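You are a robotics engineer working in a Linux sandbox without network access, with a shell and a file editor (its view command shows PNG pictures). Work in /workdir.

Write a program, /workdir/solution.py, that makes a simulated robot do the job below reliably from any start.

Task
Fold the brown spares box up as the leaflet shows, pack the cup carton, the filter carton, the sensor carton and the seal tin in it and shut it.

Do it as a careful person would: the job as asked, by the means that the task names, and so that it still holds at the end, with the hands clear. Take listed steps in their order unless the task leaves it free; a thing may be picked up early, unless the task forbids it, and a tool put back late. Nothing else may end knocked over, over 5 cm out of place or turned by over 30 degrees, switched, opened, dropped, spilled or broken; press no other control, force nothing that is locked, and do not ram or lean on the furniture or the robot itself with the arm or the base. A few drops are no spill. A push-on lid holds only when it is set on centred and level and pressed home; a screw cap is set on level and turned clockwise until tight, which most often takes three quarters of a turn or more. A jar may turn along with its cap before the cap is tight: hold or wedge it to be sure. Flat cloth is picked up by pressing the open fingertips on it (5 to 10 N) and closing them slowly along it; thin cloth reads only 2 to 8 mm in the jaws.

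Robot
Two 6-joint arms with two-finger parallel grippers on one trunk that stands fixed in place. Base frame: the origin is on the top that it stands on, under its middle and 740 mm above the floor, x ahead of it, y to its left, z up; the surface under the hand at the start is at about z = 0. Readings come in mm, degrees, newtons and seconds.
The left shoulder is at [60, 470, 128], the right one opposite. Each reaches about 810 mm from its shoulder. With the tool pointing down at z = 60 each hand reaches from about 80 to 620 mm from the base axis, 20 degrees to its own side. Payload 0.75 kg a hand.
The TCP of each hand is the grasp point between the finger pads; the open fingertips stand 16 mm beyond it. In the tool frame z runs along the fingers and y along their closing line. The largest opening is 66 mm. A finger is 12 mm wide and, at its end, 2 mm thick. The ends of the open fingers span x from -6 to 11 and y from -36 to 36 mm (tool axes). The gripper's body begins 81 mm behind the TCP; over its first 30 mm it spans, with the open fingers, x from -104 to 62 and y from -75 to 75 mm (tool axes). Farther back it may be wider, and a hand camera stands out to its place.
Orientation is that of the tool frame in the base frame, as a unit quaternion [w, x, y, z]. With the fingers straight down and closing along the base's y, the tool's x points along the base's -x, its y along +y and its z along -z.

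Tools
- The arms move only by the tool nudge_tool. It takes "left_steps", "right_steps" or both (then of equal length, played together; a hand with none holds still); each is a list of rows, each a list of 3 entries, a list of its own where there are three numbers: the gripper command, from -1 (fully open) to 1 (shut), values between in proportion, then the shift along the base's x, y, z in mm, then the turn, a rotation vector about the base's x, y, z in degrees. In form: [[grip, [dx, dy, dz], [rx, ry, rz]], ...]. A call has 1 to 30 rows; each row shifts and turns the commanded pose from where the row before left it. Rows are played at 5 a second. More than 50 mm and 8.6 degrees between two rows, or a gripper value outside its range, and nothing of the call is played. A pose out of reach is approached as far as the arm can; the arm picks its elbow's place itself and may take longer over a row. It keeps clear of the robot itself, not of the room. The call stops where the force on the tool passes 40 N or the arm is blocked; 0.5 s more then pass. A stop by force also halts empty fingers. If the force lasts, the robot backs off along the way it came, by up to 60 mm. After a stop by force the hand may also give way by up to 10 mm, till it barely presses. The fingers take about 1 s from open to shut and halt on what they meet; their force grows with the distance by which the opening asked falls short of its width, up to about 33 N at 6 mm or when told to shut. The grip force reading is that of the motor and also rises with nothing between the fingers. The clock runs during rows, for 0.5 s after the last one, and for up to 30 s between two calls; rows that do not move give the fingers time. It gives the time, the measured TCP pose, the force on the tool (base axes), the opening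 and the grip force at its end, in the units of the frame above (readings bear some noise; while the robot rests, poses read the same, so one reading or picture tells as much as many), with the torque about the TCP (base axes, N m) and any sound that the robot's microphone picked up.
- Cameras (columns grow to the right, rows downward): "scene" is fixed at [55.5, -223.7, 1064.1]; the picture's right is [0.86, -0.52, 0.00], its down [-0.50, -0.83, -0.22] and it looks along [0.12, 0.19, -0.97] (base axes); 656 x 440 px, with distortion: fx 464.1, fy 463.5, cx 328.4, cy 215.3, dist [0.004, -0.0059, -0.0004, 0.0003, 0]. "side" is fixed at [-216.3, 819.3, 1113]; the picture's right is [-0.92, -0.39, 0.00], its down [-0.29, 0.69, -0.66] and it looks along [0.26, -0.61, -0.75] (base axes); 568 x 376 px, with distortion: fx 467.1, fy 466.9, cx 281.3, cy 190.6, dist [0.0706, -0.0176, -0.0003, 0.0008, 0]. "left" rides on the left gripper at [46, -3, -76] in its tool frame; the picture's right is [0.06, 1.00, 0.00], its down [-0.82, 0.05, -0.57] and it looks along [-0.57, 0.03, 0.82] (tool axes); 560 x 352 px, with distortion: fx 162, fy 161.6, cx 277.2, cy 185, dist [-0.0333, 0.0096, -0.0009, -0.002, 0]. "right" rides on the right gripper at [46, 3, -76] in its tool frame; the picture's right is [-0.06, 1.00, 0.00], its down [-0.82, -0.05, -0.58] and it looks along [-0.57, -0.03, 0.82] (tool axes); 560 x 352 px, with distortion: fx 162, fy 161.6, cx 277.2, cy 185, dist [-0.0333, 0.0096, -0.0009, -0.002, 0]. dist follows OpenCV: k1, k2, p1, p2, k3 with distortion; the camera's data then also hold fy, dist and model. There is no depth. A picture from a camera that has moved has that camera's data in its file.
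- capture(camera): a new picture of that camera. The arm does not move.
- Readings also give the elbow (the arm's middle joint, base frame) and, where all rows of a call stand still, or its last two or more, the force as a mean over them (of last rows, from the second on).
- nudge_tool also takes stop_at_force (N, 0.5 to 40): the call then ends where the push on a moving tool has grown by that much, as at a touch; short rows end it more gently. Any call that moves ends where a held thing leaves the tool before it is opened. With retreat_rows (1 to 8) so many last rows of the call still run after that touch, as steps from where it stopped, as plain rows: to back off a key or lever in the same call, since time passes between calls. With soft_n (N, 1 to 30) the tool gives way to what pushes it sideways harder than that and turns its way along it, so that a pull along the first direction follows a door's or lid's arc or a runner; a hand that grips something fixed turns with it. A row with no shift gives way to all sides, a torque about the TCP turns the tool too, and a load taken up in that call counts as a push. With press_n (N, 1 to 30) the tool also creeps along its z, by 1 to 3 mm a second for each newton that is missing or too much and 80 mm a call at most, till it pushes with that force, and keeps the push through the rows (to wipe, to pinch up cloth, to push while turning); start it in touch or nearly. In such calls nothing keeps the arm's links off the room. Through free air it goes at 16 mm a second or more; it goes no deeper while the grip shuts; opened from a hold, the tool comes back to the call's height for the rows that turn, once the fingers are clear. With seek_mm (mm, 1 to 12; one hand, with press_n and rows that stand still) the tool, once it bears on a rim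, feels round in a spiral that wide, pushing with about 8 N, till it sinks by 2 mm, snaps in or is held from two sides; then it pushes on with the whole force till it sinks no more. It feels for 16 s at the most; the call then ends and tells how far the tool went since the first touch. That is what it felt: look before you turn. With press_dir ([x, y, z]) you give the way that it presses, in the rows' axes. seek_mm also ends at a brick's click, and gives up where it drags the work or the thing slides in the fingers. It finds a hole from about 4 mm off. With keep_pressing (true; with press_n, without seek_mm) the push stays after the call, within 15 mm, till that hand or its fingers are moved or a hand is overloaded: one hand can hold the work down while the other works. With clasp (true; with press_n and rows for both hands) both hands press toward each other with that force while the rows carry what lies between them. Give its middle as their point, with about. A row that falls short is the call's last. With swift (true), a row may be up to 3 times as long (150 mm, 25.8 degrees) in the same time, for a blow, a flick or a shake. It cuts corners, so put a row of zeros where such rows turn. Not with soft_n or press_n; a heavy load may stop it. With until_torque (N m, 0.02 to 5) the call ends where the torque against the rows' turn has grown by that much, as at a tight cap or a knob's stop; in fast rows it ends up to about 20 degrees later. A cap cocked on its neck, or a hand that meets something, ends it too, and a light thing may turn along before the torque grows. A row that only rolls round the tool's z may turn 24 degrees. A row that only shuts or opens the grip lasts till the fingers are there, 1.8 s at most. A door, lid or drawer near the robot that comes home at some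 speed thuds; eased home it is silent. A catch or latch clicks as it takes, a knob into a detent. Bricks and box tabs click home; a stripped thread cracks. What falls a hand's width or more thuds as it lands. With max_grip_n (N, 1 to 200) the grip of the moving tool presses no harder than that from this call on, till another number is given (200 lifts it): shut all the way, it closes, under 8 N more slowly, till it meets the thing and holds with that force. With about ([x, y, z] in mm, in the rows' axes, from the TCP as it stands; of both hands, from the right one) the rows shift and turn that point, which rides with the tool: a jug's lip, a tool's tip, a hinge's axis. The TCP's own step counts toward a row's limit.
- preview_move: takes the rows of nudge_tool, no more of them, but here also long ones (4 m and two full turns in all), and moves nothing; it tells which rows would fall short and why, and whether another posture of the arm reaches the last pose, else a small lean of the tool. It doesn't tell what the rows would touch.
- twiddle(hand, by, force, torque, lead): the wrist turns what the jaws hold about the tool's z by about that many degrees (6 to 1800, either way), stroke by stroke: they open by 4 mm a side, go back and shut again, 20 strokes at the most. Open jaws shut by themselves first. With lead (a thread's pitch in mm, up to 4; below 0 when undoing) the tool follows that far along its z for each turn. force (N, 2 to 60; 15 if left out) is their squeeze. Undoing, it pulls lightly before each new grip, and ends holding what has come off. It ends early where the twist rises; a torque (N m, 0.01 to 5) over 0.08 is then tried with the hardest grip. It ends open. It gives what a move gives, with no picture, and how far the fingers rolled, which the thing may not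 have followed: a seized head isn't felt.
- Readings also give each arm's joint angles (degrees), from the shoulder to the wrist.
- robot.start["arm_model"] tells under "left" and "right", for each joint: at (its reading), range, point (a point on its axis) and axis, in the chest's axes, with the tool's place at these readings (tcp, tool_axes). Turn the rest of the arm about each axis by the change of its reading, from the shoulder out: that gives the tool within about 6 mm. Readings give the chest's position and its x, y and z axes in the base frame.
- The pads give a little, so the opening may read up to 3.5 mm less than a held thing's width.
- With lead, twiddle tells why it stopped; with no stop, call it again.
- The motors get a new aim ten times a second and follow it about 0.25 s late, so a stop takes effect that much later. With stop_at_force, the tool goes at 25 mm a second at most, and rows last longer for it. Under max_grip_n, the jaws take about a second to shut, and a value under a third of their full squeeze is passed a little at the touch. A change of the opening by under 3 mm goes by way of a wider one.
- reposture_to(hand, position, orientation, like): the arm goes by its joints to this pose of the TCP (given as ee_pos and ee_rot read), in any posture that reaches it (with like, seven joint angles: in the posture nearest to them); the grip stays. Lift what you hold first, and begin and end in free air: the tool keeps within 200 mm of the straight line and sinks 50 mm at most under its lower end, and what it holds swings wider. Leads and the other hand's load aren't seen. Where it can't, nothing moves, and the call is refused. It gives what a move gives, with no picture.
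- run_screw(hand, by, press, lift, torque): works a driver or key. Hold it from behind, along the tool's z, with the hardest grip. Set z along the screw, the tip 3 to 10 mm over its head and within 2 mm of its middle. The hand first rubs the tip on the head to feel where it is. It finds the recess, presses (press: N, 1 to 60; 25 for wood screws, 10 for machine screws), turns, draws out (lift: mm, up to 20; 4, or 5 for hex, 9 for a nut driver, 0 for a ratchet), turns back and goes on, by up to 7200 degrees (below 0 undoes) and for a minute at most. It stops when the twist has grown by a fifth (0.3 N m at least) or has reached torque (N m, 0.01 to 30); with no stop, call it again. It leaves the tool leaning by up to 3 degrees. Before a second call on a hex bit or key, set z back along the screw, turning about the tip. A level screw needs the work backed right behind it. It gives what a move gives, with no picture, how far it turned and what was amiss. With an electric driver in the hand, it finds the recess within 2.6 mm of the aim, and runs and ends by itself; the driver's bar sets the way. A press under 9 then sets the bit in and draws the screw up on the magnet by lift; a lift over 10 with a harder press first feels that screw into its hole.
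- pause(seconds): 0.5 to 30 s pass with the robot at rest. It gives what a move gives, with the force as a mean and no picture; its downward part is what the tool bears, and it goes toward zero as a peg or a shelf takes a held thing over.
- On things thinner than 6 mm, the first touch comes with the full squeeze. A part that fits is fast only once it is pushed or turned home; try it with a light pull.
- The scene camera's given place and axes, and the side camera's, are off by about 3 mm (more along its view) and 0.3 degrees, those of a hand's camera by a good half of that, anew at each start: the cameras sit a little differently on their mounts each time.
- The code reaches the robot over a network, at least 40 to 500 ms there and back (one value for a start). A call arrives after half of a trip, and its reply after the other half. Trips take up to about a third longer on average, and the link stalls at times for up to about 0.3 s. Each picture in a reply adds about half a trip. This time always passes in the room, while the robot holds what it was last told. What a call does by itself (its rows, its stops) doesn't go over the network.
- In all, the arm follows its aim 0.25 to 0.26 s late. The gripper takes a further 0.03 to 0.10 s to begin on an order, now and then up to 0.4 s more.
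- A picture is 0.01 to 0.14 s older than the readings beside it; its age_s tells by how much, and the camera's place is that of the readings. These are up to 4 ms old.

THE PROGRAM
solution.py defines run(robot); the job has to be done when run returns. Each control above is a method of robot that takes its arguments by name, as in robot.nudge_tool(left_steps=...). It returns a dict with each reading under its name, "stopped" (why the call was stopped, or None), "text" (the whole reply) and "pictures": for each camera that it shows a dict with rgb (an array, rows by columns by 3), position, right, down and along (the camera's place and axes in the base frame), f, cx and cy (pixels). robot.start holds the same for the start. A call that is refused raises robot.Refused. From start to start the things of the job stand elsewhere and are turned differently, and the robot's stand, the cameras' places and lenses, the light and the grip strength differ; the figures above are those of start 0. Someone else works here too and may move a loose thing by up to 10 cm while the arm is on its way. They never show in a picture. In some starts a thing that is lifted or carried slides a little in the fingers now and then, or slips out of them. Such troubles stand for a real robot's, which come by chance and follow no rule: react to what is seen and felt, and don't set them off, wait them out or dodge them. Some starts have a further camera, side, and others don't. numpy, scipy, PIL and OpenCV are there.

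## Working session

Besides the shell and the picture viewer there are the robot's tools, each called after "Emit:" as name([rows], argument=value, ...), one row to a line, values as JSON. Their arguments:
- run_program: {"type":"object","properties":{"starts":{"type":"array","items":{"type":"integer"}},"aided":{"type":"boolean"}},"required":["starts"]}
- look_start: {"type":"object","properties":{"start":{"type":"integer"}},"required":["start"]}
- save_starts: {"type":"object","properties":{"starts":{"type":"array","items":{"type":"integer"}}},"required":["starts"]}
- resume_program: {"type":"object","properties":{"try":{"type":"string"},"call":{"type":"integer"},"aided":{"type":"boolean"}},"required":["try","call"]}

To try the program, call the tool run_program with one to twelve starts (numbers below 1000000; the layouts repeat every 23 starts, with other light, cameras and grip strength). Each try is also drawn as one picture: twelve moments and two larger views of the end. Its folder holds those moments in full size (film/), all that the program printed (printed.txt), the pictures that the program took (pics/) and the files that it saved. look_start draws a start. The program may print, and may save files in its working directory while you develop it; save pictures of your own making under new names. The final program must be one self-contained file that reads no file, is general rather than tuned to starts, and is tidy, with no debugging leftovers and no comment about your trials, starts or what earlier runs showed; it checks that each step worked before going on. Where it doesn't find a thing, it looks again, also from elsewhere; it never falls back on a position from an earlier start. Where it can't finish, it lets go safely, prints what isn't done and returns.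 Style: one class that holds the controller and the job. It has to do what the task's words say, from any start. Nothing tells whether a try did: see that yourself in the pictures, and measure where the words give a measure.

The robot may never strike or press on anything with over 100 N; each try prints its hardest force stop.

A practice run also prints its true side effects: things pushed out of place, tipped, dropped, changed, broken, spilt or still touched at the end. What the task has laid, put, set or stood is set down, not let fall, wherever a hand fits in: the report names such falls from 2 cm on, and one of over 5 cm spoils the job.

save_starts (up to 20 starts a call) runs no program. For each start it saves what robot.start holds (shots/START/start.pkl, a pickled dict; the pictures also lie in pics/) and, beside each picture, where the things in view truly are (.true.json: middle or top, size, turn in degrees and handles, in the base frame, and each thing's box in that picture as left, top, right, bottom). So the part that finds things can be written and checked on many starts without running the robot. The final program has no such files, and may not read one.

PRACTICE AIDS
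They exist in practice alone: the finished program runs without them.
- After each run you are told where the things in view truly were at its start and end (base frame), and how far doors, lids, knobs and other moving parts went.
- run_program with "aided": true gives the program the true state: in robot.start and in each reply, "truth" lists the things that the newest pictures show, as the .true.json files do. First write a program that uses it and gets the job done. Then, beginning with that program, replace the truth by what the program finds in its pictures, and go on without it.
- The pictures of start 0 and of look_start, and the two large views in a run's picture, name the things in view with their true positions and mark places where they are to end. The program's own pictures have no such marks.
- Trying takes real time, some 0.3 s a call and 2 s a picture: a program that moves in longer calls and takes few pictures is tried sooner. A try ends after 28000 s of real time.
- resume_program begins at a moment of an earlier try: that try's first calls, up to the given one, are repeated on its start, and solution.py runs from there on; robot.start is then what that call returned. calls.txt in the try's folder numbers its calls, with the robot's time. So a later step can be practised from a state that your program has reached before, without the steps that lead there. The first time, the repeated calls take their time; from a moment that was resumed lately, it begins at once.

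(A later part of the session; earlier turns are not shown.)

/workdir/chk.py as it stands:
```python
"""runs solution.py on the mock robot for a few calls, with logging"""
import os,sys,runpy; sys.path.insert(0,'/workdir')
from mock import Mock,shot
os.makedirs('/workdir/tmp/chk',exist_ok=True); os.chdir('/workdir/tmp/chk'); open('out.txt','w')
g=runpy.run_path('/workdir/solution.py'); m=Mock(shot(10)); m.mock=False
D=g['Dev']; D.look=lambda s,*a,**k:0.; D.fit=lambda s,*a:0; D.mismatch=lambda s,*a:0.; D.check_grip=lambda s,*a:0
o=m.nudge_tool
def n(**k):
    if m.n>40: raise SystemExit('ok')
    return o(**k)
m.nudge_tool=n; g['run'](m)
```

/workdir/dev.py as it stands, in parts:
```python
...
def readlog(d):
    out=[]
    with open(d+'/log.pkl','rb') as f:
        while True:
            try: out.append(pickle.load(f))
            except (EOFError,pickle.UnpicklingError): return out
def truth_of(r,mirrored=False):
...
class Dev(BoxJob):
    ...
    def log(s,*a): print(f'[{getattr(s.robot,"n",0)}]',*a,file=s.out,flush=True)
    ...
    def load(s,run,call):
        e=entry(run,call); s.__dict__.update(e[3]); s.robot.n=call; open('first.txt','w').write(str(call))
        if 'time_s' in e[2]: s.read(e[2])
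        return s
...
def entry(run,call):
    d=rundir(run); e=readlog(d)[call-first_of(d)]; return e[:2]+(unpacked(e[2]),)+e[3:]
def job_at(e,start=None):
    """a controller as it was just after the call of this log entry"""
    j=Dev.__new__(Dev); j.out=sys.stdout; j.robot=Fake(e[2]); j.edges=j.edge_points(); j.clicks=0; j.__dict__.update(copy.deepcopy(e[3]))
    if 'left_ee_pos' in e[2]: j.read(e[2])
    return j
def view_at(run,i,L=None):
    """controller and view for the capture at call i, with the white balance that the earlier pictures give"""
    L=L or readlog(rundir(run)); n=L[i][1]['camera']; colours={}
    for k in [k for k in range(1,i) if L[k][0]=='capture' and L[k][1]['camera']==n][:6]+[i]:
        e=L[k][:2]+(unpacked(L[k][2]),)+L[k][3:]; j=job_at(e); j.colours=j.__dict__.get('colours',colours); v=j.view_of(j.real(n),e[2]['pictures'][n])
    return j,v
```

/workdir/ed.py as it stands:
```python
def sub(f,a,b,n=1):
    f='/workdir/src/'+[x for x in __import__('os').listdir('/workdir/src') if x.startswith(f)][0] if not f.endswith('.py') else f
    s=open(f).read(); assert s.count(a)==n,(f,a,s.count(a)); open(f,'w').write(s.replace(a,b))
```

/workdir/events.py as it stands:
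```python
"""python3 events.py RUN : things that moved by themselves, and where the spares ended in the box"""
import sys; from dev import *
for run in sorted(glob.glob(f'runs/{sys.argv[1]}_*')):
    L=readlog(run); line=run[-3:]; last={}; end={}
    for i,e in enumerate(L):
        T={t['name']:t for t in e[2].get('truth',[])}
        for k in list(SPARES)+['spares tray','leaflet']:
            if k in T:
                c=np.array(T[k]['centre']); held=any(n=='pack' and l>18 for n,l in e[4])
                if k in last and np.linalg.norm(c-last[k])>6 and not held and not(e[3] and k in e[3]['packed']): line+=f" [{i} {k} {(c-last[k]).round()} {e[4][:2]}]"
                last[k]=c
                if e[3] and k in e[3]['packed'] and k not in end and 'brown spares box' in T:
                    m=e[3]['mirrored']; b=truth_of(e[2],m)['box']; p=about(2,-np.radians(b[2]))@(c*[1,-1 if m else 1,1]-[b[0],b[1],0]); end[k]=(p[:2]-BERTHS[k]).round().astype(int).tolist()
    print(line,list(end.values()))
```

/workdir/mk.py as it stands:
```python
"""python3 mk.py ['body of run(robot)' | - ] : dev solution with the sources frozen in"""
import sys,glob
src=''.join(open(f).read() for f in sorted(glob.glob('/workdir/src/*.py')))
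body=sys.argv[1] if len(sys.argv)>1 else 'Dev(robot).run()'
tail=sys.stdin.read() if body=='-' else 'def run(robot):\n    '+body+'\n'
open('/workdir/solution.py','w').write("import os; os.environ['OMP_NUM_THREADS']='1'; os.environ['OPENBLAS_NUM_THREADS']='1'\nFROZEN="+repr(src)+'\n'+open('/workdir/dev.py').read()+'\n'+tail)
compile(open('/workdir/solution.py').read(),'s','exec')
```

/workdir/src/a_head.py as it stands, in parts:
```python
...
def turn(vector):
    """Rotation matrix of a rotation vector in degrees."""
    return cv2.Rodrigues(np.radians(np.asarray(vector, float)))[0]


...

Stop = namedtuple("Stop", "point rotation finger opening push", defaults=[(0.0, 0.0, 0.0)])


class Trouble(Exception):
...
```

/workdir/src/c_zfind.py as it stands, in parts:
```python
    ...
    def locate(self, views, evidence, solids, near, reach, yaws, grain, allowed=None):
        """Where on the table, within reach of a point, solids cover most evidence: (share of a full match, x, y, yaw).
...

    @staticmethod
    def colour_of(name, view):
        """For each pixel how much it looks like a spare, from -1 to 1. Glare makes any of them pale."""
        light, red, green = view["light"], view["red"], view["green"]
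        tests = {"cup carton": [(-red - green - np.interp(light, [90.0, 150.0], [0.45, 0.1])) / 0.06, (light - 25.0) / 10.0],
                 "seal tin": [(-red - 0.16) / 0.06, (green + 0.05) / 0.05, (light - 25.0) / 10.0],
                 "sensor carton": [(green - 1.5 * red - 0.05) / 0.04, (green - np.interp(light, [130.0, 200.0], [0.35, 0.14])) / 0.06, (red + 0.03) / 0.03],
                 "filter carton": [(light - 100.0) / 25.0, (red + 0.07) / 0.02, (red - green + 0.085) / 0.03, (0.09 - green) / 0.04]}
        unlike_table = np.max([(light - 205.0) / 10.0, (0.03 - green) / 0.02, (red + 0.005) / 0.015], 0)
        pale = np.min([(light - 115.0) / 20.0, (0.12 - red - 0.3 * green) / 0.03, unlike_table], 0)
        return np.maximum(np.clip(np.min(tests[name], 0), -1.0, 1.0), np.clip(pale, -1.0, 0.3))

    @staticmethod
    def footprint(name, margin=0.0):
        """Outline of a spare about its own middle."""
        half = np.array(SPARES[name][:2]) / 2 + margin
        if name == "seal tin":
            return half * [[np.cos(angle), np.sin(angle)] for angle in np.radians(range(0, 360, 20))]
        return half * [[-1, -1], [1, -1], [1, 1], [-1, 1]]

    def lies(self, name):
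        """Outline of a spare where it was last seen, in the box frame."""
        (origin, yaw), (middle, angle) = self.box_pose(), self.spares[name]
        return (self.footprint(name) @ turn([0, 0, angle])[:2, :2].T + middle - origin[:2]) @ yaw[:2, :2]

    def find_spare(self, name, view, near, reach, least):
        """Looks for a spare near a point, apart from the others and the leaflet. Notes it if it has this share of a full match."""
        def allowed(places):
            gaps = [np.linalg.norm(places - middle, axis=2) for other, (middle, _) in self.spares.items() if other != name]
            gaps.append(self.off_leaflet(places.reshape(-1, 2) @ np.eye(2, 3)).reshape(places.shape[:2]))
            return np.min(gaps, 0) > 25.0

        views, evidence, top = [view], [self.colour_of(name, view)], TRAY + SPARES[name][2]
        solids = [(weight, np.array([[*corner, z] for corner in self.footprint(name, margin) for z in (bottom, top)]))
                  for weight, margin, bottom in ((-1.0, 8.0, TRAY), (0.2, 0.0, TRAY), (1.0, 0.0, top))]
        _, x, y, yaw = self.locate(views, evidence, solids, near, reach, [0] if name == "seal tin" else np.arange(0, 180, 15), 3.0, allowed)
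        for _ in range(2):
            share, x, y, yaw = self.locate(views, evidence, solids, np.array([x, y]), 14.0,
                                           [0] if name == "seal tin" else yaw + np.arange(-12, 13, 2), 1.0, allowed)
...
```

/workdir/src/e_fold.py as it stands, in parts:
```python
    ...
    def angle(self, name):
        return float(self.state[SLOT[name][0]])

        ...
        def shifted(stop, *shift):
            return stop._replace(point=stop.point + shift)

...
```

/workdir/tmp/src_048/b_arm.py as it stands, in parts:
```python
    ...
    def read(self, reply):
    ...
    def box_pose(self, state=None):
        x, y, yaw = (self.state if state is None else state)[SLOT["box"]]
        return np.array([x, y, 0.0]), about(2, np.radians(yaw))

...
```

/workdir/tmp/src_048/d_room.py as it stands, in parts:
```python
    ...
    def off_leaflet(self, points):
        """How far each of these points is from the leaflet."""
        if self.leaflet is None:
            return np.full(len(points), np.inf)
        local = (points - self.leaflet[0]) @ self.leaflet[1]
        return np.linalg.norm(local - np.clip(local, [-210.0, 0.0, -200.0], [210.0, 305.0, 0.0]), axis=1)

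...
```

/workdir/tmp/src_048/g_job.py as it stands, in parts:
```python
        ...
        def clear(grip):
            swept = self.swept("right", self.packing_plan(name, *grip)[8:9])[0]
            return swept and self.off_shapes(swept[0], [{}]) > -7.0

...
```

```bash
cd /workdir && grep "STEP\|TROUBLE\|CRASH" runs/052_start134/out.txt | cut -c1-140 | tail -8; python3 show.py 052_start134 234 285 1 2>&1 | cut -c1-170 | head -48
```

```text
[233] STEP 8 fold_front t 472 box [210.5  86.9  -0.6]
[262] TROUBLE the left hand does not hold the folded front wall
[317] TROUBLE the left hand does not hold the folded front wall
[371] TROUBLE the left hand does not hold the folded front wall
[422] TROUBLE the tabs of the inner wall did not click
[462] TROUBLE the left hand does not hold the folded front wall
234 fold_front5.withdraw2.travel35 l [46.9 102.9 276.7] err[0 -2 -4] F[-7 9 -9] w20.4 box[208 86 -1 0] rim=55 inner=56 s-=84 be-=80 s+=84 fe+=83 be+=80
235 ront6.prepare2.approach11.travel35 r [48.9 -93.9 94.4] err[-1 -2 -4] F[2 1 6] w66.0 box[208 86 -1 0] front=52 fe-=83
237 e2.approach12.look3.capture2.wait1 box[208 86 -1 0]
239 _box7.prepare2.approach11.travel35 l [83.8 42.4 74.4] err[2 0 1] F[1 -2 4] w30.1 box[208 86 -1 0]
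241 e2.approach12.look3.capture2.wait1 box[208 86 -1 0]
243 fold_front7.tip_box8 l [85. 12.4 30.2] err[4 -4 5] F[-7 8 2] w30.1 box[208 86 -1 0]
244 fold_front7.tip_box9 l [99.7 10.8 28.8] err[4 -5 4] F[-5 3 3] w2.0 box[219 83 0 0] s+=90 fe+=88
245 fold_front7.tip_box12 l [99.7 10.8 28.8] err[4 -5 4] F[-2 2 4] w2.0 box[219 83 0 0]
246 fold_front8 r [50.3 -61. 59.3] err[0 2 2] F[-5 -9 2] w66.0 box[219 83 0 0] fe-=84
247 fold_front9.set_down4 l [98. 12.4 28.8] err[2 -4 4] F[9 -12 19] w2.0 box[218 85 0 0] fe-=83 s+=92
248 fold_front10 r [49.3 -34.4 39.3] err[-1 -2 -2] F[-6 -14 1] w52.6 box[218 85 0 0] front=61 s-=86 fe-=86 fe+=89
249 fold_front18 r [48.4 -35. 30.6] err[-2 -5 -9] F[-3 -12 4] w47.9 box[218 86 0 0] rim=52 inner=65 s-=88
250 fold_front18 r [48.1 -37.5 22.3] err[-2 -2 -10] F[-5 -5 -1] w46.1 box[217 86 0 0] front=64 rim=46 inner=75 s-=90 fe-=88
251 fold_front18 r [48. -41.9 16.1] err[-2 -3 -9] F[-6 -6 0] w42.9 box[217 86 0 0] front=67 rim=23 inner=99
252 fold_front18 r [48.1 -45.2 11.4] err[-2 -4 -9] F[-9 -13 1] w42.9 box[217 86 0 1]
253 fold_front19.relax3 r [47.9 -45.5 11.4] err[0 0 0] F[2 5 0] w42.4 box[217 86 0 1]
254 fold_front20.release2.relax3 l [97.2 13.4 28.4] err[0 0 0] F[-1 -1 -1] w2.2 box[217 86 0 1]
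255 fold_front20.release4 l [89.8 12.5 28.4] err[2 -1 0] F[-7 8 3] w20.1 box[217 86 0 1] s+=90
256 fold_front20.release5 l [86.9 41.6 73.] err[-1 1 -3] F[8 -8 -2] w20.1 box[217 86 0 1]
257 fold_front21.withdraw2.travel35 l [44.9 103.9 278.2] err[0 -1 0] F[0 0 -7] w20.1 box[217 86 0 0]
258 fold_front22.lock_front7 r [45.7 -53. 11.6] err[-2 1 5] F[8 18 3] w42.4 box[216 79 -1 2]
259 fold_front22.lock_front8 r [46.2 -61.4 11.8] err[-2 1 5] F[5 11 -2] w42.4 box[215 71 0 0]
260 fold_front22.lock_front11 r [47.6 -62.4 9.4] err[0 0 2] F[-6 -16 2] w41.6 box[218 77 -1 0] front=58 rim=26 inner=96 fe-=90
261 fold_front22.lock_front11 r [48. -62.6 8.2] err[0 0 1] F[-5 -12 2] w42.2 box[219 76 -1 0] rim=29 inner=93 fe-=95 fe+=95
262 fold_front22.lock_front11 r [47.8 -62.5 8.5] err[0 0 2] F[-5 -16 1] w42.2 box[219 76 -1 0] fe-=96
263 back_off11.reposture5 box[219 76 -1 0]
264 back_off10.release2.relax3 r [46.8 -62.5 8.6] err[-1 0 0] F[-1 -3 0] w42.2 box[218 76 -1 0]
265 back_off10.release4 r [45.3 -51.3 8.8] err[-1 -1 0] F[5 10 -4] w65.8 box[217 76 -1 0] front=51 rim=38 inner=58 s-=84 fe-=83 s+=84 fe+=83
266 back_off10.release5 r [45.8 -49.2 68.7] err[-1 2 5] F[1 -1 -7] w65.8 box[217 76 -1 0]
267 back_off11.reposture5 box[217 76 -1 0]
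268 ack_off12.park3.withdraw2.travel35 r [200.1 -404.1 286.] err[-2 3 -1] F[11 5 6] w65.8 box[217 76 -1 0]
269 ack_off12.park3.withdraw2.travel35 l [160.2 257.3 276.3] err[-1 -1 -2] F[2 -1 4] w20.1 box[217 76 -1 0]
274 _box5.slide_blank15.hold3.travel35 l [50.4 228. 63.8] err[3 -1 1] F[9 -5 1] w0.1 box[217 76 -1 0]
275 bring_box5.slide_blank15.hold4 l [59.9 219.7 13.9] err[0 0 1] F[2 0 6] w0.1 box[217 76 -1 0]
276 bring_box5.slide_blank15.hold5 l [56.3 220.7 2.] err[-4 1 -3] F[6 -6 16] w0.1 box[217 76 -1 0]
277 _box5.slide_blank15.hold3.travel35 r [25.7 -10.7 60.1] err[-1 -3 -2] F[-4 -16 0] w0.1 box[217 76 -1 0]
278 bring_box5.slide_blank15.hold4 r [39.8 -0.6 10.5] err[0 -1 -2] F[-5 -19 1] w0.1 box[217 76 -1 0]
279 bring_box5.slide_blank15.hold5 r [40.3 -1.9 4.2] err[0 -2 0] F[1 1 19] w0.1 box[217 76 -1 0]
280 ring_box5.slide_blank20.move_both6 l [57.3 223.2 2.2] err[-3 3 -2] F[10 -8 5] w0.1 r [39.2 -2.3 4.2] err[-1 -2 0] F[1 -18 18] w0.1 box[207 94 -1 0]
281 bring_box5.slide_blank22.let_go5 l [60.7 223.7 11.4] err[3 0 1] F[0 -2 -10] w0.1 box[206 95 -1 0]
282 bring_box5.slide_blank22.let_go6 l [50.1 232.4 63.7] err[4 1 0] F[0 -2 -8] w0.1 box[206 95 -1 0]
283 bring_box5.slide_blank22.let_go5 r [38.5 -1.6 12.9] err[0 0 1] F[0 0 -8] w0.1 box[205 96 -1 0]
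284 bring_box5.slide_blank22.let_go6 r [25.1 -8. 65.7] err[-1 1 1] F[0 -1 -8] w0.1 box[205 96 -1 0]
```

```bash
cd /workdir && cat > tmp/e.py <<'EOF'
from ed import sub
sub('e_fold','''            front, over = self.angle("front"), min(self.angle("rim") + self.angle("inner"), 120.0)
            astride = at(front, over, 34, 38, 64.0)
            rising = [at(angle, over, 34, tilt, None if over > 85.0 else 64.0, gap=6.0) for angle, tilt in np.linspace((front, 38), (89, 28), 3)]
            return ([shifted(astride, 0.0, -30.0, 45.0), shifted(astride, 0.0, -8.0, 12.0), astride] + rising
                    + [at(*stage) for stage in rolling if stage[1] > over - 10.0])
''','''            front = min(self.angle("front"), 65.0)
            astride = at(front, min(self.angle("rim") + self.angle("inner"), 115.0), 33, 90.0 - front, 64.0)
            return ([shifted(astride, 0.0, -30.0, 45.0), shifted(astride, 0.0, -8.0, 12.0), astride]
                    + [at(angle, over, 30, 90.0 - angle, gap=1.0) for angle, over in np.linspace((front + 6.0, 116.0), (90.0, 130.0), 3)]
                    + [at(*stage) for stage in rolling[-2:]])
''')
EOF
python3 -c "import sys; sys.path.insert(0,'.'); exec(open('tmp/e.py').read())"; python3 mk.py "j=Dev(robot).load('050_start134',233); j.first=8; j.last_step=9; j.begin=lambda:None; globals()['TRIES']=2; j.run()" && python3 chk.py
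```

```text
ok
```

Emit:
resume_program(try="050_start134", call=233, aided=true)

```text
start 134: the program ran to its end; ended at 539 s after 37 calls; force stops 0; side effects: none; picture: runs/053_start134/film.png
truly, at the start (base frame, mm): brown spares box middle [146.0, -144.0, 2.0], turned -165.0 degrees; cup carton middle [134.0, 312.0, 15.0], turned -42.0 degrees; brown spares box inside top [146.0, -146.0, 3.0], turned -165.0 degrees; filter carton middle [195.0, 250.0, 14.0], turned -51.0 degrees; sensor carton middle [72.0, 254.0, 14.0], turned -49.0 degrees; seal tin middle [132.0, 190.0, 14.0], turned -46.0 degrees; brown spares box lid flap middle [217.0, -407.0, 2.0], turned to 0.0 degrees (shut 90.0, open 0.0); brown spares box left lid wing middle [301.0, -298.0, 2.0], turned to 0.0 degrees (shut 90.0, open 0.0); brown spares box lid middle [194.0, -324.0, 2.0], turned to 0.0 degrees (shut 90.0, open 0.0); brown spares box left back ear middle [287.0, -205.0, 2.0], turned to 0.0 degrees (shut 90.0, open 0.0); spares tray middle [132.0, 252.0, 6.0], turned -46.0 degrees; brown spares box back wall middle [171.0, -237.0, 2.0], turned to -0.0 degrees (shut 90.0, open 0.0); brown spares box right lid wing middle [89.0, -355.0, 2.0], turned to 0.0 degrees (shut 90.0, open 0.0); brown spares box left side middle [262.0, -113.0, 2.0], turned to 0.0 degrees (shut 90.0, open 0.0); brown spares box right back ear middle [54.0, -267.0, 2.0], turned to 0.0 degrees (shut 90.0, open 0.0)
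truly, at the end (base frame, mm): brown spares box middle [217.0, -80.0, 2.0], turned -180.0 degrees; cup carton middle [134.0, 312.0, 15.0], turned -42.0 degrees; brown spares box inside top [217.0, -81.0, 3.0], turned -180.0 degrees; filter carton middle [195.0, 250.0, 14.0], turned -51.0 degrees; sensor carton middle [72.0, 254.0, 14.0], turned -49.0 degrees; seal tin middle [132.0, 190.0, 14.0], turned -46.0 degrees; brown spares box left lid wing middle [328.0, -268.0, 2.0], turned to 0.1 degrees (shut 90.0, open 0.0); brown spares box lid flap middle [218.0, -352.0, 2.0], turned to 0.2 degrees (shut 90.0, open 0.0); brown spares box left back ear middle [287.0, -152.0, 26.0], turned to 80.1 degrees (shut 90.0, open 0.0); brown spares box lid middle [218.0, -266.0, 2.0], turned to 0.0 degrees (shut 90.0, open 0.0); brown spares box back wall middle [217.0, -175.0, 2.0], turned to -0.0 degrees (shut 90.0, open 0.0); brown spares box left side middle [314.0, -79.0, 26.0], turned to 89.0 degrees (shut 90.0, open 0.0); spares tray middle [132.0, 252.0, 6.0], turned -46.0 degrees; brown spares box right back ear middle [147.0, -153.0, 26.0], turned to 80.0 degrees (shut 90.0, open 0.0); brown spares box right lid wing middle [108.0, -269.0, 2.0], turned to 0.2 degrees (shut 90.0, open 0.0); brown spares box left front ear middle [284.0, -11.0, 26.0], turned to 89.6 degrees (shut 90.0, open 0.0)
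truly, parts that move: brown spares box lid flap turns from 90 (shut) to 0 (open) degrees: 0 at the start, 0 to 0.2 on the way, 0.2 at the end; brown spares box left lid wing turns from 90 (shut) to 0 (open) degrees: 0 at the start, 0 to 0.1 on the way, 0.1 at the end; brown spares box lid turns from 90 (shut) to 0 (open) degrees: 0 at the start, 0 to 0 on the way, 0 at the end; brown spares box left back ear turns from 90 (shut) to 0 (open) degrees: 0 at the start, 0 to 80.4 on the way, 80.1 at the end; brown spares box back wall turns from 90 (shut) to 0 (open) degrees: -0 at the start, -0.6 to 0.2 on the way, -0 at the end; brown spares box right lid wing turns from 90 (shut) to 0 (open) degrees: 0 at the start, 0 to 0.2 on the way, 0.2 at the end; brown spares box left side turns from 90 (shut) to 0 (open) degrees: 0 at the start, 0 to 91.8 on the way, 89 at the end; brown spares box right back ear turns from 90 (shut) to 0 (open) degrees: 0 at the start, 0 to 80.3 on the way, 80 at the end
```

```bash
cd /workdir && grep "STEP\|TROUBLE\|CRASH" runs/053_start134/out.txt | cut -c1-140 | tail -8; python3 show.py 053_start134 246 275 1 2>&1 | cut -c1-150 | head -28
```

```text
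[233] STEP 8 fold_front t 472 box [210.5  86.9  -0.6]
246 fold_front8 r [50.7 -61.3 59.3] err[1 3 3] F[-4 -9 3] w66.0 box[217 84 0 0] front=52 rim=56 s-=84
247 fold_front9.set_down4 l [97. 11.9 28.6] err[1 -4 4] F[10 -13 20] w2.0 box[217 85 0 0] s+=92 fe+=88
248 fold_front10 r [49.7 -43.7 31.5] err[0 -3 0] F[-5 -15 1] w32.7 box[216 86 0 0] front=86 rim=66 inner=70 s-=87 fe-=89
249 fold_front18 r [48.4 -49.3 17.2] err[-2 -6 -8] F[7 19 -1] w34.2 box[216 86 0 0] front=88 rim=75 inner=83
250 fold_front18 r [51.8 -54.4 17.7] err[2 -5 -3] F[-6 -14 1] w25.9 box[216 86 0 0] rim=76 inner=88
251 fold_front19.relax3 r [51.1 -54. 17.5] err[-1 0 0] F[0 0 -2] w25.7 box[216 86 0 0]
252 fold_front20.release2.relax3 l [96.1 12. 28.2] err[0 -1 0] F[-5 4 -2] w2.0 box[216 85 0 0]
253 fold_front20.release4 l [88.3 10.1 29.1] err[1 -2 1] F[-6 6 2] w20.4 box[216 81 0 0] inner=80 s+=88
254 fold_front20.release5 l [86.5 38.7 73.5] err[0 -1 -2] F[8 -8 -2] w20.4 box[216 80 0 0]
255 fold_front21.withdraw2.travel35 l [45.4 105. 279.7] err[0 1 1] F[1 1 -8] w20.4 box[216 80 0 0]
256 fold_front22.lock_front7 r [48.9 -56.3 2.9] err[-1 -2 -4] F[4 10 14] w25.3 box[215 78 -1 0] rim=81
257 fold_front22.lock_front8 r [49.1 -60.5 6.8] err[-1 5 0] F[-1 -4 0] w19.5 box[215 79 0 0] rim=77 inner=91 STOP
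258 fold_front22.lock_front8 l [45.1 106. 281.9] err[0 1 3] F[-1 2 -7] w20.4 r [50.1 -70.7 7.3] err[0 0 0] F[5 13 -2] w8.6 box[216 79 0 0] front=90 ri
259 fold_front22.lock_front18 r [51. -69.5 10.6] err[1 1 4] F[-5 -11 -4] w8.7 box[216 80 0 0]
260 fold_front22.lock_front19 r [51.6 -70. 4.7] err[1 0 1] F[1 1 19] w8.7 box[217 80 0 0] rim=80 inner=100 CLICK
261 fold_front22.lock_front21 r [49.9 -72.5 63.3] err[0 0 1] F[5 13 -1] w4.5 box[217 80 0 0] inner=99
262 fold_front22.lock_front22 r [50.6 -72.9 60.2] err[0 0 -2] F[0 0 -7] w4.5 box[217 80 0 0] rim=85 inner=94 s-=89
263 fold_front24 r [50.4 -68.1 81.5] err[0 -1 -4] F[7 17 0] w65.8 box[217 80 0 0]
265 fold_front26.look3.capture2.wait1 box[217 80 0 0]
267 back_off11.reposture5 box[217 80 0 0]
268 back_off11.reposture5 box[217 80 0 0]
269 ack_off12.park3.withdraw2.travel35 r [189.5 -399.2 286.2] err[-4 3 0] F[11 5 6] w65.8 box[217 80 0 0]
270 ack_off12.park3.withdraw2.travel35 l [153.9 260.9 277.4] err[-1 -3 -2] F[2 0 4] w20.4 box[217 80 0 0]
```

```bash
cd /workdir && cat tmp/mksp.py tmp/sp.py; sed -n 125,140p dev.py; for d in runs/050_*; do echo == $d $(grep "DROP" $d/out.txt | cut -c1-70 | tr '\n' ';'); done
```

```text
from dev import *
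D=[]
for run in sorted(glob.glob('runs/04[678]_*')):
    L=readlog(run); scene=0
    for i,e in enumerate(L):
        if e[0]!='capture' or not e[4] or not e[3]: continue
        names=[n for n,l in e[4]]
        T={t['name']:t for t in e[2].get('truth',[])}; m=[1,-1 if e[3]['mirrored'] else 1,1]
        if 'spot_spare' in names and e[1]['camera'] in HANDS:
            want=[k for k in SPARES if k not in e[3]['packed']][:1]
        elif names[0]=='begin' and e[1]['camera']=='scene': want=list(SPARES)
        else: continue
        j,v=view_at('',i,L); b=truth_of(e[2],j.mirrored).get('box')
        off=(j.state[SLOT['box']][:2]-b[:2]) if b else np.zeros(2)
        T={k:np.append(np.array(T[k]['centre'][:2])*m[:2]+off,T[k]['yaw']*m[1]) for k in want if k in T}
        v={k:(x.astype(np.float16) if k in('light','red','green') else x) for k,x in v.items() if not(getattr(x,'ndim',0)>=2 and x.shape[0]>100 and k not in('light','red','green'))}
        if T: D.append((run[5:],i,j.state,v,T))
pickle.dump(D,open('tmp/spares.pkl','wb')); print(len(D))
from dev import *
D=pickle.load(open('tmp/spares.pkl','rb')); j=job_at(entry('047_start122',398)); R={}; j.leaflet=None
j.log=lambda *a: setattr(j,'said',a)
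for run,i,st,v,T in D:
    j.state=st; v={k:(x.astype(np.float32) if getattr(x,'dtype',0)==np.float16 else x) for k,x in v.items()}
    for k,t in T.items():
        j.spares={}; j.find_spare(k,v,t[:2],45.,0); s=j.said[3]; m=j.spares[k][0]
        R.setdefault((k[:3],v['name']),[]).append((round(s,2),run[:3]+run[-4:],i,round(np.linalg.norm(m-t[:2])),0 if k=='seal tin' else abs((j.spares[k][1]-t[2]+90)%180-90)))
for k,r in sorted(R.items()):
    r.sort(key=lambda x:x[0]); e=sorted(x[3] for x in r); print(k,len(r),'median',r[len(r)//2][0],'low',[x[0] for x in r[:3]],'err mean',round(np.mean(e),1),e[-4:],'yaw',sorted(int(x[4]) for x in r)[-3:])
def first_of(d): return int(open(d+'/first.txt').read()) if os.path.exists(d+'/first.txt') else 0
def entry(run,call):
    d=rundir(run); e=readlog(d)[call-first_of(d)]; return e[:2]+(unpacked(e[2]),)+e[3:]
def job_at(e,start=None):
    """a controller as it was just after the call of this log entry"""
    j=Dev.__new__(Dev); j.out=sys.stdout; j.robot=Fake(e[2]); j.edges=j.edge_points(); j.clicks=0; j.__dict__.update(copy.deepcopy(e[3]))
    if 'left_ee_pos' in e[2]: j.read(e[2])
    return j
def view_at(run,i,L=None):
    """controller and view for the capture at call i, with the white balance that the earlier pictures give"""
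    L=L or readlog(rundir(run)); n=L[i][1]['camera']; colours={}
    for k in [k for k in range(1,i) if L[k][0]=='capture' and L[k][1]['camera']==n][:6]+[i]:
        e=L[k][:2]+(unpacked(L[k][2]),)+L[k][3:]; j=job_at(e); j.colours=j.__dict__.get('colours',colours); v=j.view_of(j.real(n),e[2]['pictures'][n])
    return j,v
== runs/050_start134
== runs/050_start135 [391] DROP cup carton -77 lies [ 44. -98. 19.] tilt 90;
== runs/050_start136 [425] DROP cup carton -6 lies [40. -7. 14.] tilt 0;[462] DROP filter carton -103 lies [ -23. -110. 10.] tilt 0;[500] DROP sensor carton -21 lies [ 30. -23. 13.] tilt 0;[538] DROP seal tin -33 lies [-43. -43. 13.] tilt 0;
== runs/050_start137 [387] DROP cup carton -71 lies [ -2. -89. 19.] tilt 90;[463] DROP filter carton -66 lies [ 17. -114. 20.] tilt 160;[504] DROP sensor carton -21 lies [ 41. -25. 13.] tilt 0;[555] DROP seal tin -103 lies [ -82. -115. 10.] tilt 0;
== runs/050_start138 [402] DROP cup carton -127 lies [ -1. -123. 11.] tilt 0;[440] DROP filter carton -97 lies [ 18. -101. 27.] tilt 90;
== runs/050_start139 [411] DROP cup carton -126 lies [ -82. -278. 15.] tilt 0;[449] DROP filter carton -74 lies [ -10. -103. 10.] tilt 180;[512] DROP sensor carton -131 lies [ -26. -129. 10.] tilt 0;[559] DROP seal tin -21 lies [-39. -26. 13.] tilt 0;
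== runs/050_start140 [397] DROP cup carton -50 lies [59. -7. 14.] tilt 180;[436] DROP filter carton -86 lies [ -20. -108. 17.] tilt 90;[550] DROP sensor carton -87 lies [ 31. -149. 10.] tilt 180;[587] DROP seal tin -60 lies [ -21. -181. 10.] tilt 180;
== runs/050_start141 [426] DROP cup carton 4 lies [31. 0. 14.] tilt 0;[465] DROP filter carton -109 lies [ -23. -103. 10.] tilt 0;[502] DROP sensor carton -34 lies [ 37. -37. 13.] tilt 0;[553] DROP seal tin -39 lies [-36. -43. 13.] tilt 0;
```

```bash
cd /workdir && cp -r src tmp/src_053 && cat > tmp/e.py <<'EOF'
from ed import sub
old=open('src/c_zfind.py').read()
a=old.index('    @staticmethod\n    def footprint(')
new='''    @staticmethod
    def footprint(size, margin=0.0):
        """Outline about its own middle of a spare with this length, width and height."""
        half = np.array(size[:2]) / 2 + margin
        if size[0] == size[1]:
            return half * [[np.cos(angle), np.sin(angle)] for angle in np.radians(range(0, 360, 20))]
        return half * [[-1, -1], [1, -1], [1, 1], [-1, 1]]

    def lies(self, name):
        """Outline of a spare where it was last seen, in the box frame."""
        (origin, yaw), spare = self.box_pose(), self.spares[name]
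        return (self.footprint(spare.size) @ turn([0, 0, spare.yaw])[:2, :2].T + spare.middle - origin[:2]) @ yaw[:2, :2]

    def find_spare(self, name, view, near, reach, least):
        """Looks for a spare near a point, apart from the others and the leaflet. Notes it if it has this share of a full match.
        After a mishap it may stand on edge."""
        def allowed(places):
            gaps = [np.linalg.norm(places - spare.middle, axis=2) for other, spare in self.spares.items() if other != name]
            gaps.append(self.off_leaflet(places.reshape(-1, 2) @ np.eye(2, 3)).reshape(places.shape[:2]))
            return np.min(gaps, 0) > 25.0

        def match(size):
            solids = [(weight, np.array([[*corner, TRAY + z] for corner in self.footprint(size, margin) for z in (bottom, size[2])]))
                      for weight, margin, bottom in ((-1.0, 8.0, 0.0), (0.2, 0.0, 0.0), (1.0, 0.0, size[2]))]
            coarse, fine = (np.zeros(1), np.zeros(1)) if size[0] == size[1] else (np.arange(0, 180, 15), np.arange(-12, 13, 2))
            _, x, y, yaw = self.locate([view], evidence, solids, near, reach, coarse, 3.0, allowed)
            for _ in range(2):
                share, x, y, yaw = self.locate([view], evidence, solids, np.array([x, y]), 14.0, yaw + fine, 1.0, allowed)
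            self.log("  look for", name, view["name"], round(share, 2), round(x), round(y), size)
            return share - 0.06 * (size != SPARES[name]), Spare(np.array([x, y]), yaw, size)

        evidence, (length, width, height) = [self.colour_of(name, view)], SPARES[name]
        sizes = [SPARES[name]] + [(length, height, width), (width, height, length)] * bool(self.tries)
        share, spare = max(map(match, sizes), key=lambda entry: entry[0])
        if share > least:
            self.spares[name] = spare
        return share > least
'''
open('src/c_zfind.py','w').write(old[:a]+new)
sub('a_head','''defaults=[(0.0, 0.0, 0.0)])
''','''defaults=[(0.0, 0.0, 0.0)])
Spare = namedtuple("Spare", "middle yaw size")
''')
EOF
python3 -c "import sys; sys.path.insert(0,'.'); exec(open('tmp/e.py').read())"
cat > tmp/mkst.py <<'EOF'
from dev import *
D=[]
for run in sorted(glob.glob('runs/050_*'))[1:]:
    L=readlog(run); seen=set()
    for i,e in enumerate(L):
        if e[0]!='capture' or not e[4] or not e[3] or not e[3].get('dropped'): continue
        names=[n for n,l in e[4]]
        if not('spot_spare' in names or 'attempt' in names and 'look' not in names and 'carry' not in names): continue
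        T={t['name']:t for t in e[2].get('truth',[])}; m=[1,-1 if e[3]['mirrored'] else 1,1]
        want=[k for k in e[3]['dropped'] if k not in e[3]['packed'] and k in T]
        if not want: continue
        t=T[want[0]]; key=(want[0],e[1]['camera'],tuple(np.round(np.array(t['centre'])/8)),tuple(np.round(e[3]['joints']['right']*5)))
        if key in seen: continue
        seen.add(key)
        j,v=view_at('',i,L); b=truth_of(e[2],j.mirrored).get('box')
        off=(j.state[SLOT['box']][:2]-b[:2]) if b else np.zeros(2)
        T={k:np.append(np.array(T[k]['centre'][:2])*m[:2]+off,[T[k]['yaw']*m[1],T[k]['centre'][2],T[k].get('tilt',0)]) for k in want}
        v={k:(x.astype(np.float16) if k in('light','red','green') else x) for k,x in v.items() if not(getattr(x,'ndim',0)>=2 and x.shape[0]>100 and k not in('light','red','green'))}
        D.append((run[5:],i,j.state,v,T))
pickle.dump(D,open('tmp/stances.pkl','wb')); print(len(D))
EOF
cat > tmp/st.py <<'EOF'
from dev import *
D=pickle.load(open('tmp/stances.pkl','rb')); j=job_at(entry('047_start122',398)); j.leaflet=None; j.tries=1
said=[]; j.log=lambda *a: said.append(a)
for run,i,st,v,T in D:
    j.state=st; v={k:(x.astype(np.float32) if getattr(x,'dtype',0)==np.float16 else x) for k,x in v.items()}
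    for k,t in T.items():
        said.clear(); j.spares={}; j.find_spare(k,v,t[:2],45.,-9); s=j.spares[k]; odd=20<t[4]%180<160
        if odd or s.size!=SPARES[k]: print(run[-3:],i,k[:3],v['name'][:2],'z',round(t[3]),'tilt',round(t[4]),[a[3] for a in said],'h',s.size[2],'err',round(np.linalg.norm(s.middle-t[:2])))
EOF
time python3 tmp/mkst.py 2>&1 | tail -3 ; PYTHONPATH=. python3 tmp/mkst.py && PYTHONPATH=. python3 tmp/st.py
```

```text
106
real	0m18.210s
user	0m16.798s
sys	0m1.498s
Traceback (most recent call last):
  File "/workdir/tmp/mkst.py", line 1, in <module>
    from dev import *
  File "/workdir/dev.py", line 1, in <module>
    import pickle, numpy as np, time, sys, glob, os, cv2, copy, traceback
ModuleNotFoundError: No module named 'cv2'
```

```bash
cd /workdir && python3 tmp/st.py | cut -c1-100
```

```text
135 418 cup sc z 19 tilt 90 [0.54, 0.8, 0.68] h 38.0 err 3
135 419 cup si z 19 tilt 90 [0.29, 0.5, 0.49] h 38.0 err 3
135 422 cup ri z 19 tilt 90 [0.55, 0.9, 0.8] h 38.0 err 3
135 425 cup ri z 19 tilt 90 [0.54, 0.88, 0.73] h 38.0 err 3
135 428 cup ri z 19 tilt 90 [0.54, 0.86, 0.76] h 38.0 err 4
135 431 cup ri z 19 tilt 90 [0.69, 0.87, 0.74] h 38.0 err 1
135 434 cup ri z 19 tilt 90 [0.57, 0.89, 0.8] h 38.0 err 1
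135 437 cup ri z 19 tilt 90 [0.53, 0.86, 0.72] h 38.0 err 2
135 452 cup ri z 19 tilt 90 [-0.1, 0.1, 0.22] h 56.0 err 103
137 418 cup si z 11 tilt 0 [0.51, 0.71, 0.62] h 38.0 err 8
138 453 fil sc z 27 tilt 90 [0.49, 0.66, 0.86] h 54.0 err 1
138 454 fil si z 27 tilt 90 [0.54, 0.62, 0.69] h 54.0 err 1
138 457 fil ri z 27 tilt 90 [0.46, 0.57, 0.75] h 54.0 err 1
138 460 fil ri z 27 tilt 90 [0.53, 0.68, 0.92] h 54.0 err 1
138 465 fil ri z 27 tilt 90 [0.31, 0.55, 0.53] h 34.0 err 18
138 480 fil ri z 27 tilt 90 [0.44, 0.58, 0.56] h 34.0 err 25
138 483 fil sc z 27 tilt 90 [0.49, 0.65, 0.86] h 54.0 err 1
138 484 fil si z 27 tilt 90 [0.56, 0.62, 0.68] h 54.0 err 1
138 508 fil ri z 27 tilt 90 [0.0, 0.0, 0.0] h 20.0 err 16
138 511 fil sc z 27 tilt 90 [0.48, 0.66, 0.86] h 54.0 err 1
138 512 fil si z 27 tilt 90 [0.55, 0.62, 0.68] h 54.0 err 1
138 515 fil ri z 27 tilt 90 [0.48, 0.64, 0.85] h 54.0 err 1
138 545 fil ri z 27 tilt 90 [0.02, 0.23, 0.36] h 54.0 err 35
138 548 fil sc z 27 tilt 90 [0.47, 0.67, 0.87] h 54.0 err 1
138 549 fil si z 27 tilt 90 [0.56, 0.62, 0.69] h 54.0 err 1
138 630 fil sc z 27 tilt 90 [0.49, 0.66, 0.84] h 54.0 err 1
138 631 fil si z 27 tilt 90 [0.55, 0.62, 0.69] h 54.0 err 2
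138 673 fil sc z 27 tilt 90 [0.47, 0.65, 0.85] h 54.0 err 1
138 674 fil si z 27 tilt 90 [0.56, 0.61, 0.68] h 54.0 err 2
139 477 fil si z 10 tilt 180 [0.16, 0.34, 0.42] h 54.0 err 40
139 480 fil ri z 10 tilt 180 [0.44, 0.48, 0.52] h 54.0 err 10
139 526 sen si z 10 tilt 0 [0.21, 0.36, 0.43] h 52.0 err 55
139 529 sen ri z 10 tilt 0 [0.16, 0.21, 0.26] h 52.0 err 50
140 449 fil sc z 17 tilt 90 [0.65, 0.82, 0.66] h 34.0 err 1
140 450 fil si z 17 tilt 90 [0.59, 0.64, 0.57] h 20.0 err 19
140 453 fil ri z 17 tilt 90 [0.5, 0.78, 0.64] h 34.0 err 2
140 456 fil ri z 17 tilt 90 [0.56, 0.88, 0.72] h 34.0 err 2
140 459 fil ri z 17 tilt 90 [0.55, 0.84, 0.68] h 34.0 err 1
140 462 fil ri z 17 tilt 90 [0.5, 0.78, 0.62] h 34.0 err 3
140 477 fil ri z 20 tilt 90 [0.41, 0.65, 0.56] h 34.0 err 0
140 480 fil sc z 20 tilt 90 [0.59, 0.88, 0.73] h 34.0 err 1
140 481 fil si z 20 tilt 90 [0.2, 0.35, 0.36] h 54.0 err 64
140 484 fil ri z 20 tilt 90 [0.62, 0.85, 0.68] h 34.0 err 0
140 487 fil ri z 20 tilt 90 [0.62, 0.88, 0.74] h 34.0 err 1
140 490 fil ri z 20 tilt 90 [0.58, 0.91, 0.72] h 34.0 err 1
140 503 fil ri z 20 tilt 90 [0.44, 0.71, 0.58] h 34.0 err 2
140 524 fil ri z 20 tilt 90 [0.61, 0.84, 0.67] h 34.0 err 1
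140 604 sea si z 10 tilt 180 [0.28, 0.44, 0.44] h 42.0 err 31
140 607 sea ri z 10 tilt 180 [0.1, 0.2, 0.2] h 42.0 err 52
140 631 sea ri z 13 tilt 180 [0.16, 0.54, 0.54] h 42.0 err 49
140 635 sea si z 13 tilt 180 [0.02, 0.36, 0.36] h 42.0 err 60
140 638 sea ri z 13 tilt 180 [0.03, 0.31, 0.31] h 42.0 err 31
140 641 sea ri z 13 tilt 180 [0.31, 0.46, 0.46] h 42.0 err 18
140 644 sea ri z 13 tilt 180 [0.12, 0.18, 0.18] h 42.0 err 58
```

```bash
cd /workdir && for s in 122 123 124 126; do python3 show.py 048_start$s 330 600 2>&1 | grep "carry\(4\|5\) " | awk '{printf "%s %s %s %s %s %s %s | ", $2,$6,$7,$8,$9,$13,""}'; echo; done | cut -c1-420; grep -n "spares\[" src/*.py | grep -v "^src/g_job" | cut -c1-150; grep -n "spares" mock.py events.py | cut -c1-220
```

```text
src/c_zfind.py:83:        (origin, yaw), spare = self.box_pose(), self.spares[name]
src/c_zfind.py:108:            self.spares[name] = spare
mock.py:45:        if name not in s.spares: a=[m for m,_ in s.spares.values()]; s.spares[name]=(np.mean(a,0),0.)
events.py:1:"""python3 events.py RUN : things that moved by themselves, and where the spares ended in the box"""
events.py:7:        for k in list(SPARES)+['spares tray','leaflet']:
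events.py:12:                if e[3] and k in e[3]['packed'] and k not in end and 'brown spares box' in T:
```

```bash
cd /workdir && for s in 122 123 124 126; do python3 show.py 048_start$s 330 600 2>&1 | grep " pack" | grep -B1 "w[345][0-9]\.[0-9] " | grep "r \[[^]]* \(-\?[0-9]\|1[0-9]\)\.[0-9]\?\]" | grep -o "[-0-9.]*\] err\[[^]]*\]" | sed 's/ err//' | head -12 | tr '\n' ' '; echo; done | cut -c1-300; sed -n 25,60p mock.py | cut -c1-200
```

```text
9.1][-2 0 -2] 9.1][0 0 -2] 11.7][3 -3 3] 9.3][-2 0 -1] 7.2][-2 -1 -3] 10.1][5 -2 1] 8.6][4 -3 0] 10.8][0 1 0] 9.][-1 1 -2] 15.7][2 -2 7] 14.][1 -2 5] 11.3][2 2 1] 
11.1][0 1 1] 9.7][1 0 -1] 6.7][-1 -1 -2] 7.][0 -3 -2] 10.9][-1 2 1] 10.8][-1 0 1] 9.8][-1 0 0] 8.][1 -1 0] 7.4][1 0 -1] 10.7][-1 0 1] 8.9][-1 0 -1] 9.][-3 -2 1] 
9.7][1 1 -1] 8.8][1 0 -2] 7.9][-2 -2 -1] 8.8][-1 -3 0] 9.6][0 2 0] 7.5][-1 0 -2] 7.9][2 -2 0] 7.7][2 -4 -1] 9.9][2 -2 0] 9.][1 0 -1] 8.6][-1 0 1] 8.2][-2 -1 0] 
10.4][-1 2 -1] 9.9][-1 1 -1] 12.7][2 -3 4] 12.1][3 -4 2] 11.5][0 1 1] 10.3][-1 0 0] 8.6][1 -2 0] 10.7][1 1 0] 9.4][1 0 -1] 12.3][-3 -1 4] 10.7][-2 1 2] 9.4][0 0 -1] 
    def reposture_to(s,hand,position,orientation,like):
        s.p[hand]=np.array(position); s.R[hand]=Rotation.from_quat(np.roll(orientation,-1)).as_matrix(); s.q[hand]=np.radians(np.delete(like,2)); s.t+=3; return s.out()
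    def pause(s,seconds): s.t+=seconds; return s.out()
    def capture(s,camera):
        s.t+=.4; return {'pictures':{camera:s.pics[camera]},'text':'','stopped':None}
class MockJob(Dev):
    def friction(s,hand,q,way): return np.zeros(6)
    def yielding(s,hand,q,push): return np.zeros(6)
    def look(s,*h,doubtful=()): return 0.
    def check_grip(s,*a): pass
    def bring_box(s,target,tol=17.):
        before=s.state[SLOT['box']].copy(); super().bring_box(target,tol)
        if os.environ.get('NOISE') and np.abs(before-s.state[SLOT['box']]).max()>0:
            s.rng=getattr(s,'rng',None) or np.random.default_rng(int(os.environ['NOISE'])*100+int(os.getcwd().split('/')[-1]))
            s.state[SLOT['box']]+=unit(s.rng.normal(size=3))*np.array([10,10,4])*min(1,tol/17)
    def enter_slit(s,inner):
        try: return super().enter_slit(inner)
        except Trouble:
            g=np.sign(inner.point[0]); return Stop(np.array([99.*g,95,-1]),turn([0,6*g,0])@inner.rotation,inner.finger,inner.opening,(0,0,-6.))
    def spot_spare(s,name):
        if name not in s.spares: a=[m for m,_ in s.spares.values()]; s.spares[name]=(np.mean(a,0),0.)
        return True
    def fit(s,*a): pass
    def mismatch(s,v): return 0.
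    def lock_front(s,c): s.clicks=2; super().lock_front(c)
    def attempt(s,stage,step,arguments,creases):
        s.log('STEP',step.__name__,*arguments,'t',round(s.robot.time),'box',s.state[SLOT['box']])
        pickle.dump((s.robot.n,s.snap()),open(f'ck_{[x[2:4] for x in BoxJob.steps(s)].index((step,arguments))}.pkl','wb'))
        try: stage and s.bring_box(s.seat(stage)); step(*arguments)
        except Trouble as t: s.log('TROUBLE',step.__name__,t,traceback.extract_tb(t.__traceback__)[1].line[:80]); s.back_off()
    def play(s,tracks,free=False,again=4,**k):
        n=max(len(t) for t in tracks.values()); worst=1e9; room=1e9
        for i in range(n):
            c=[(tracks[h][min(i,len(tracks[h])-1)][:2] if h in tracks else (s.goal.get(h,s.joints[h]),s.grip[h])) for h in HANDS]
            b=s.balls('left',*c[0]),s.balls('right',*c[1]); worst=min(worst,s.apart(*b)); room=min(room,*[s.off_room(x) for x,h in zip(b,HANDS) if h in tracks])
        if worst<3 or room<3: s.log('CLOSE arms',round(worst),'room',round(room),list(tracks),where()[:3])
```

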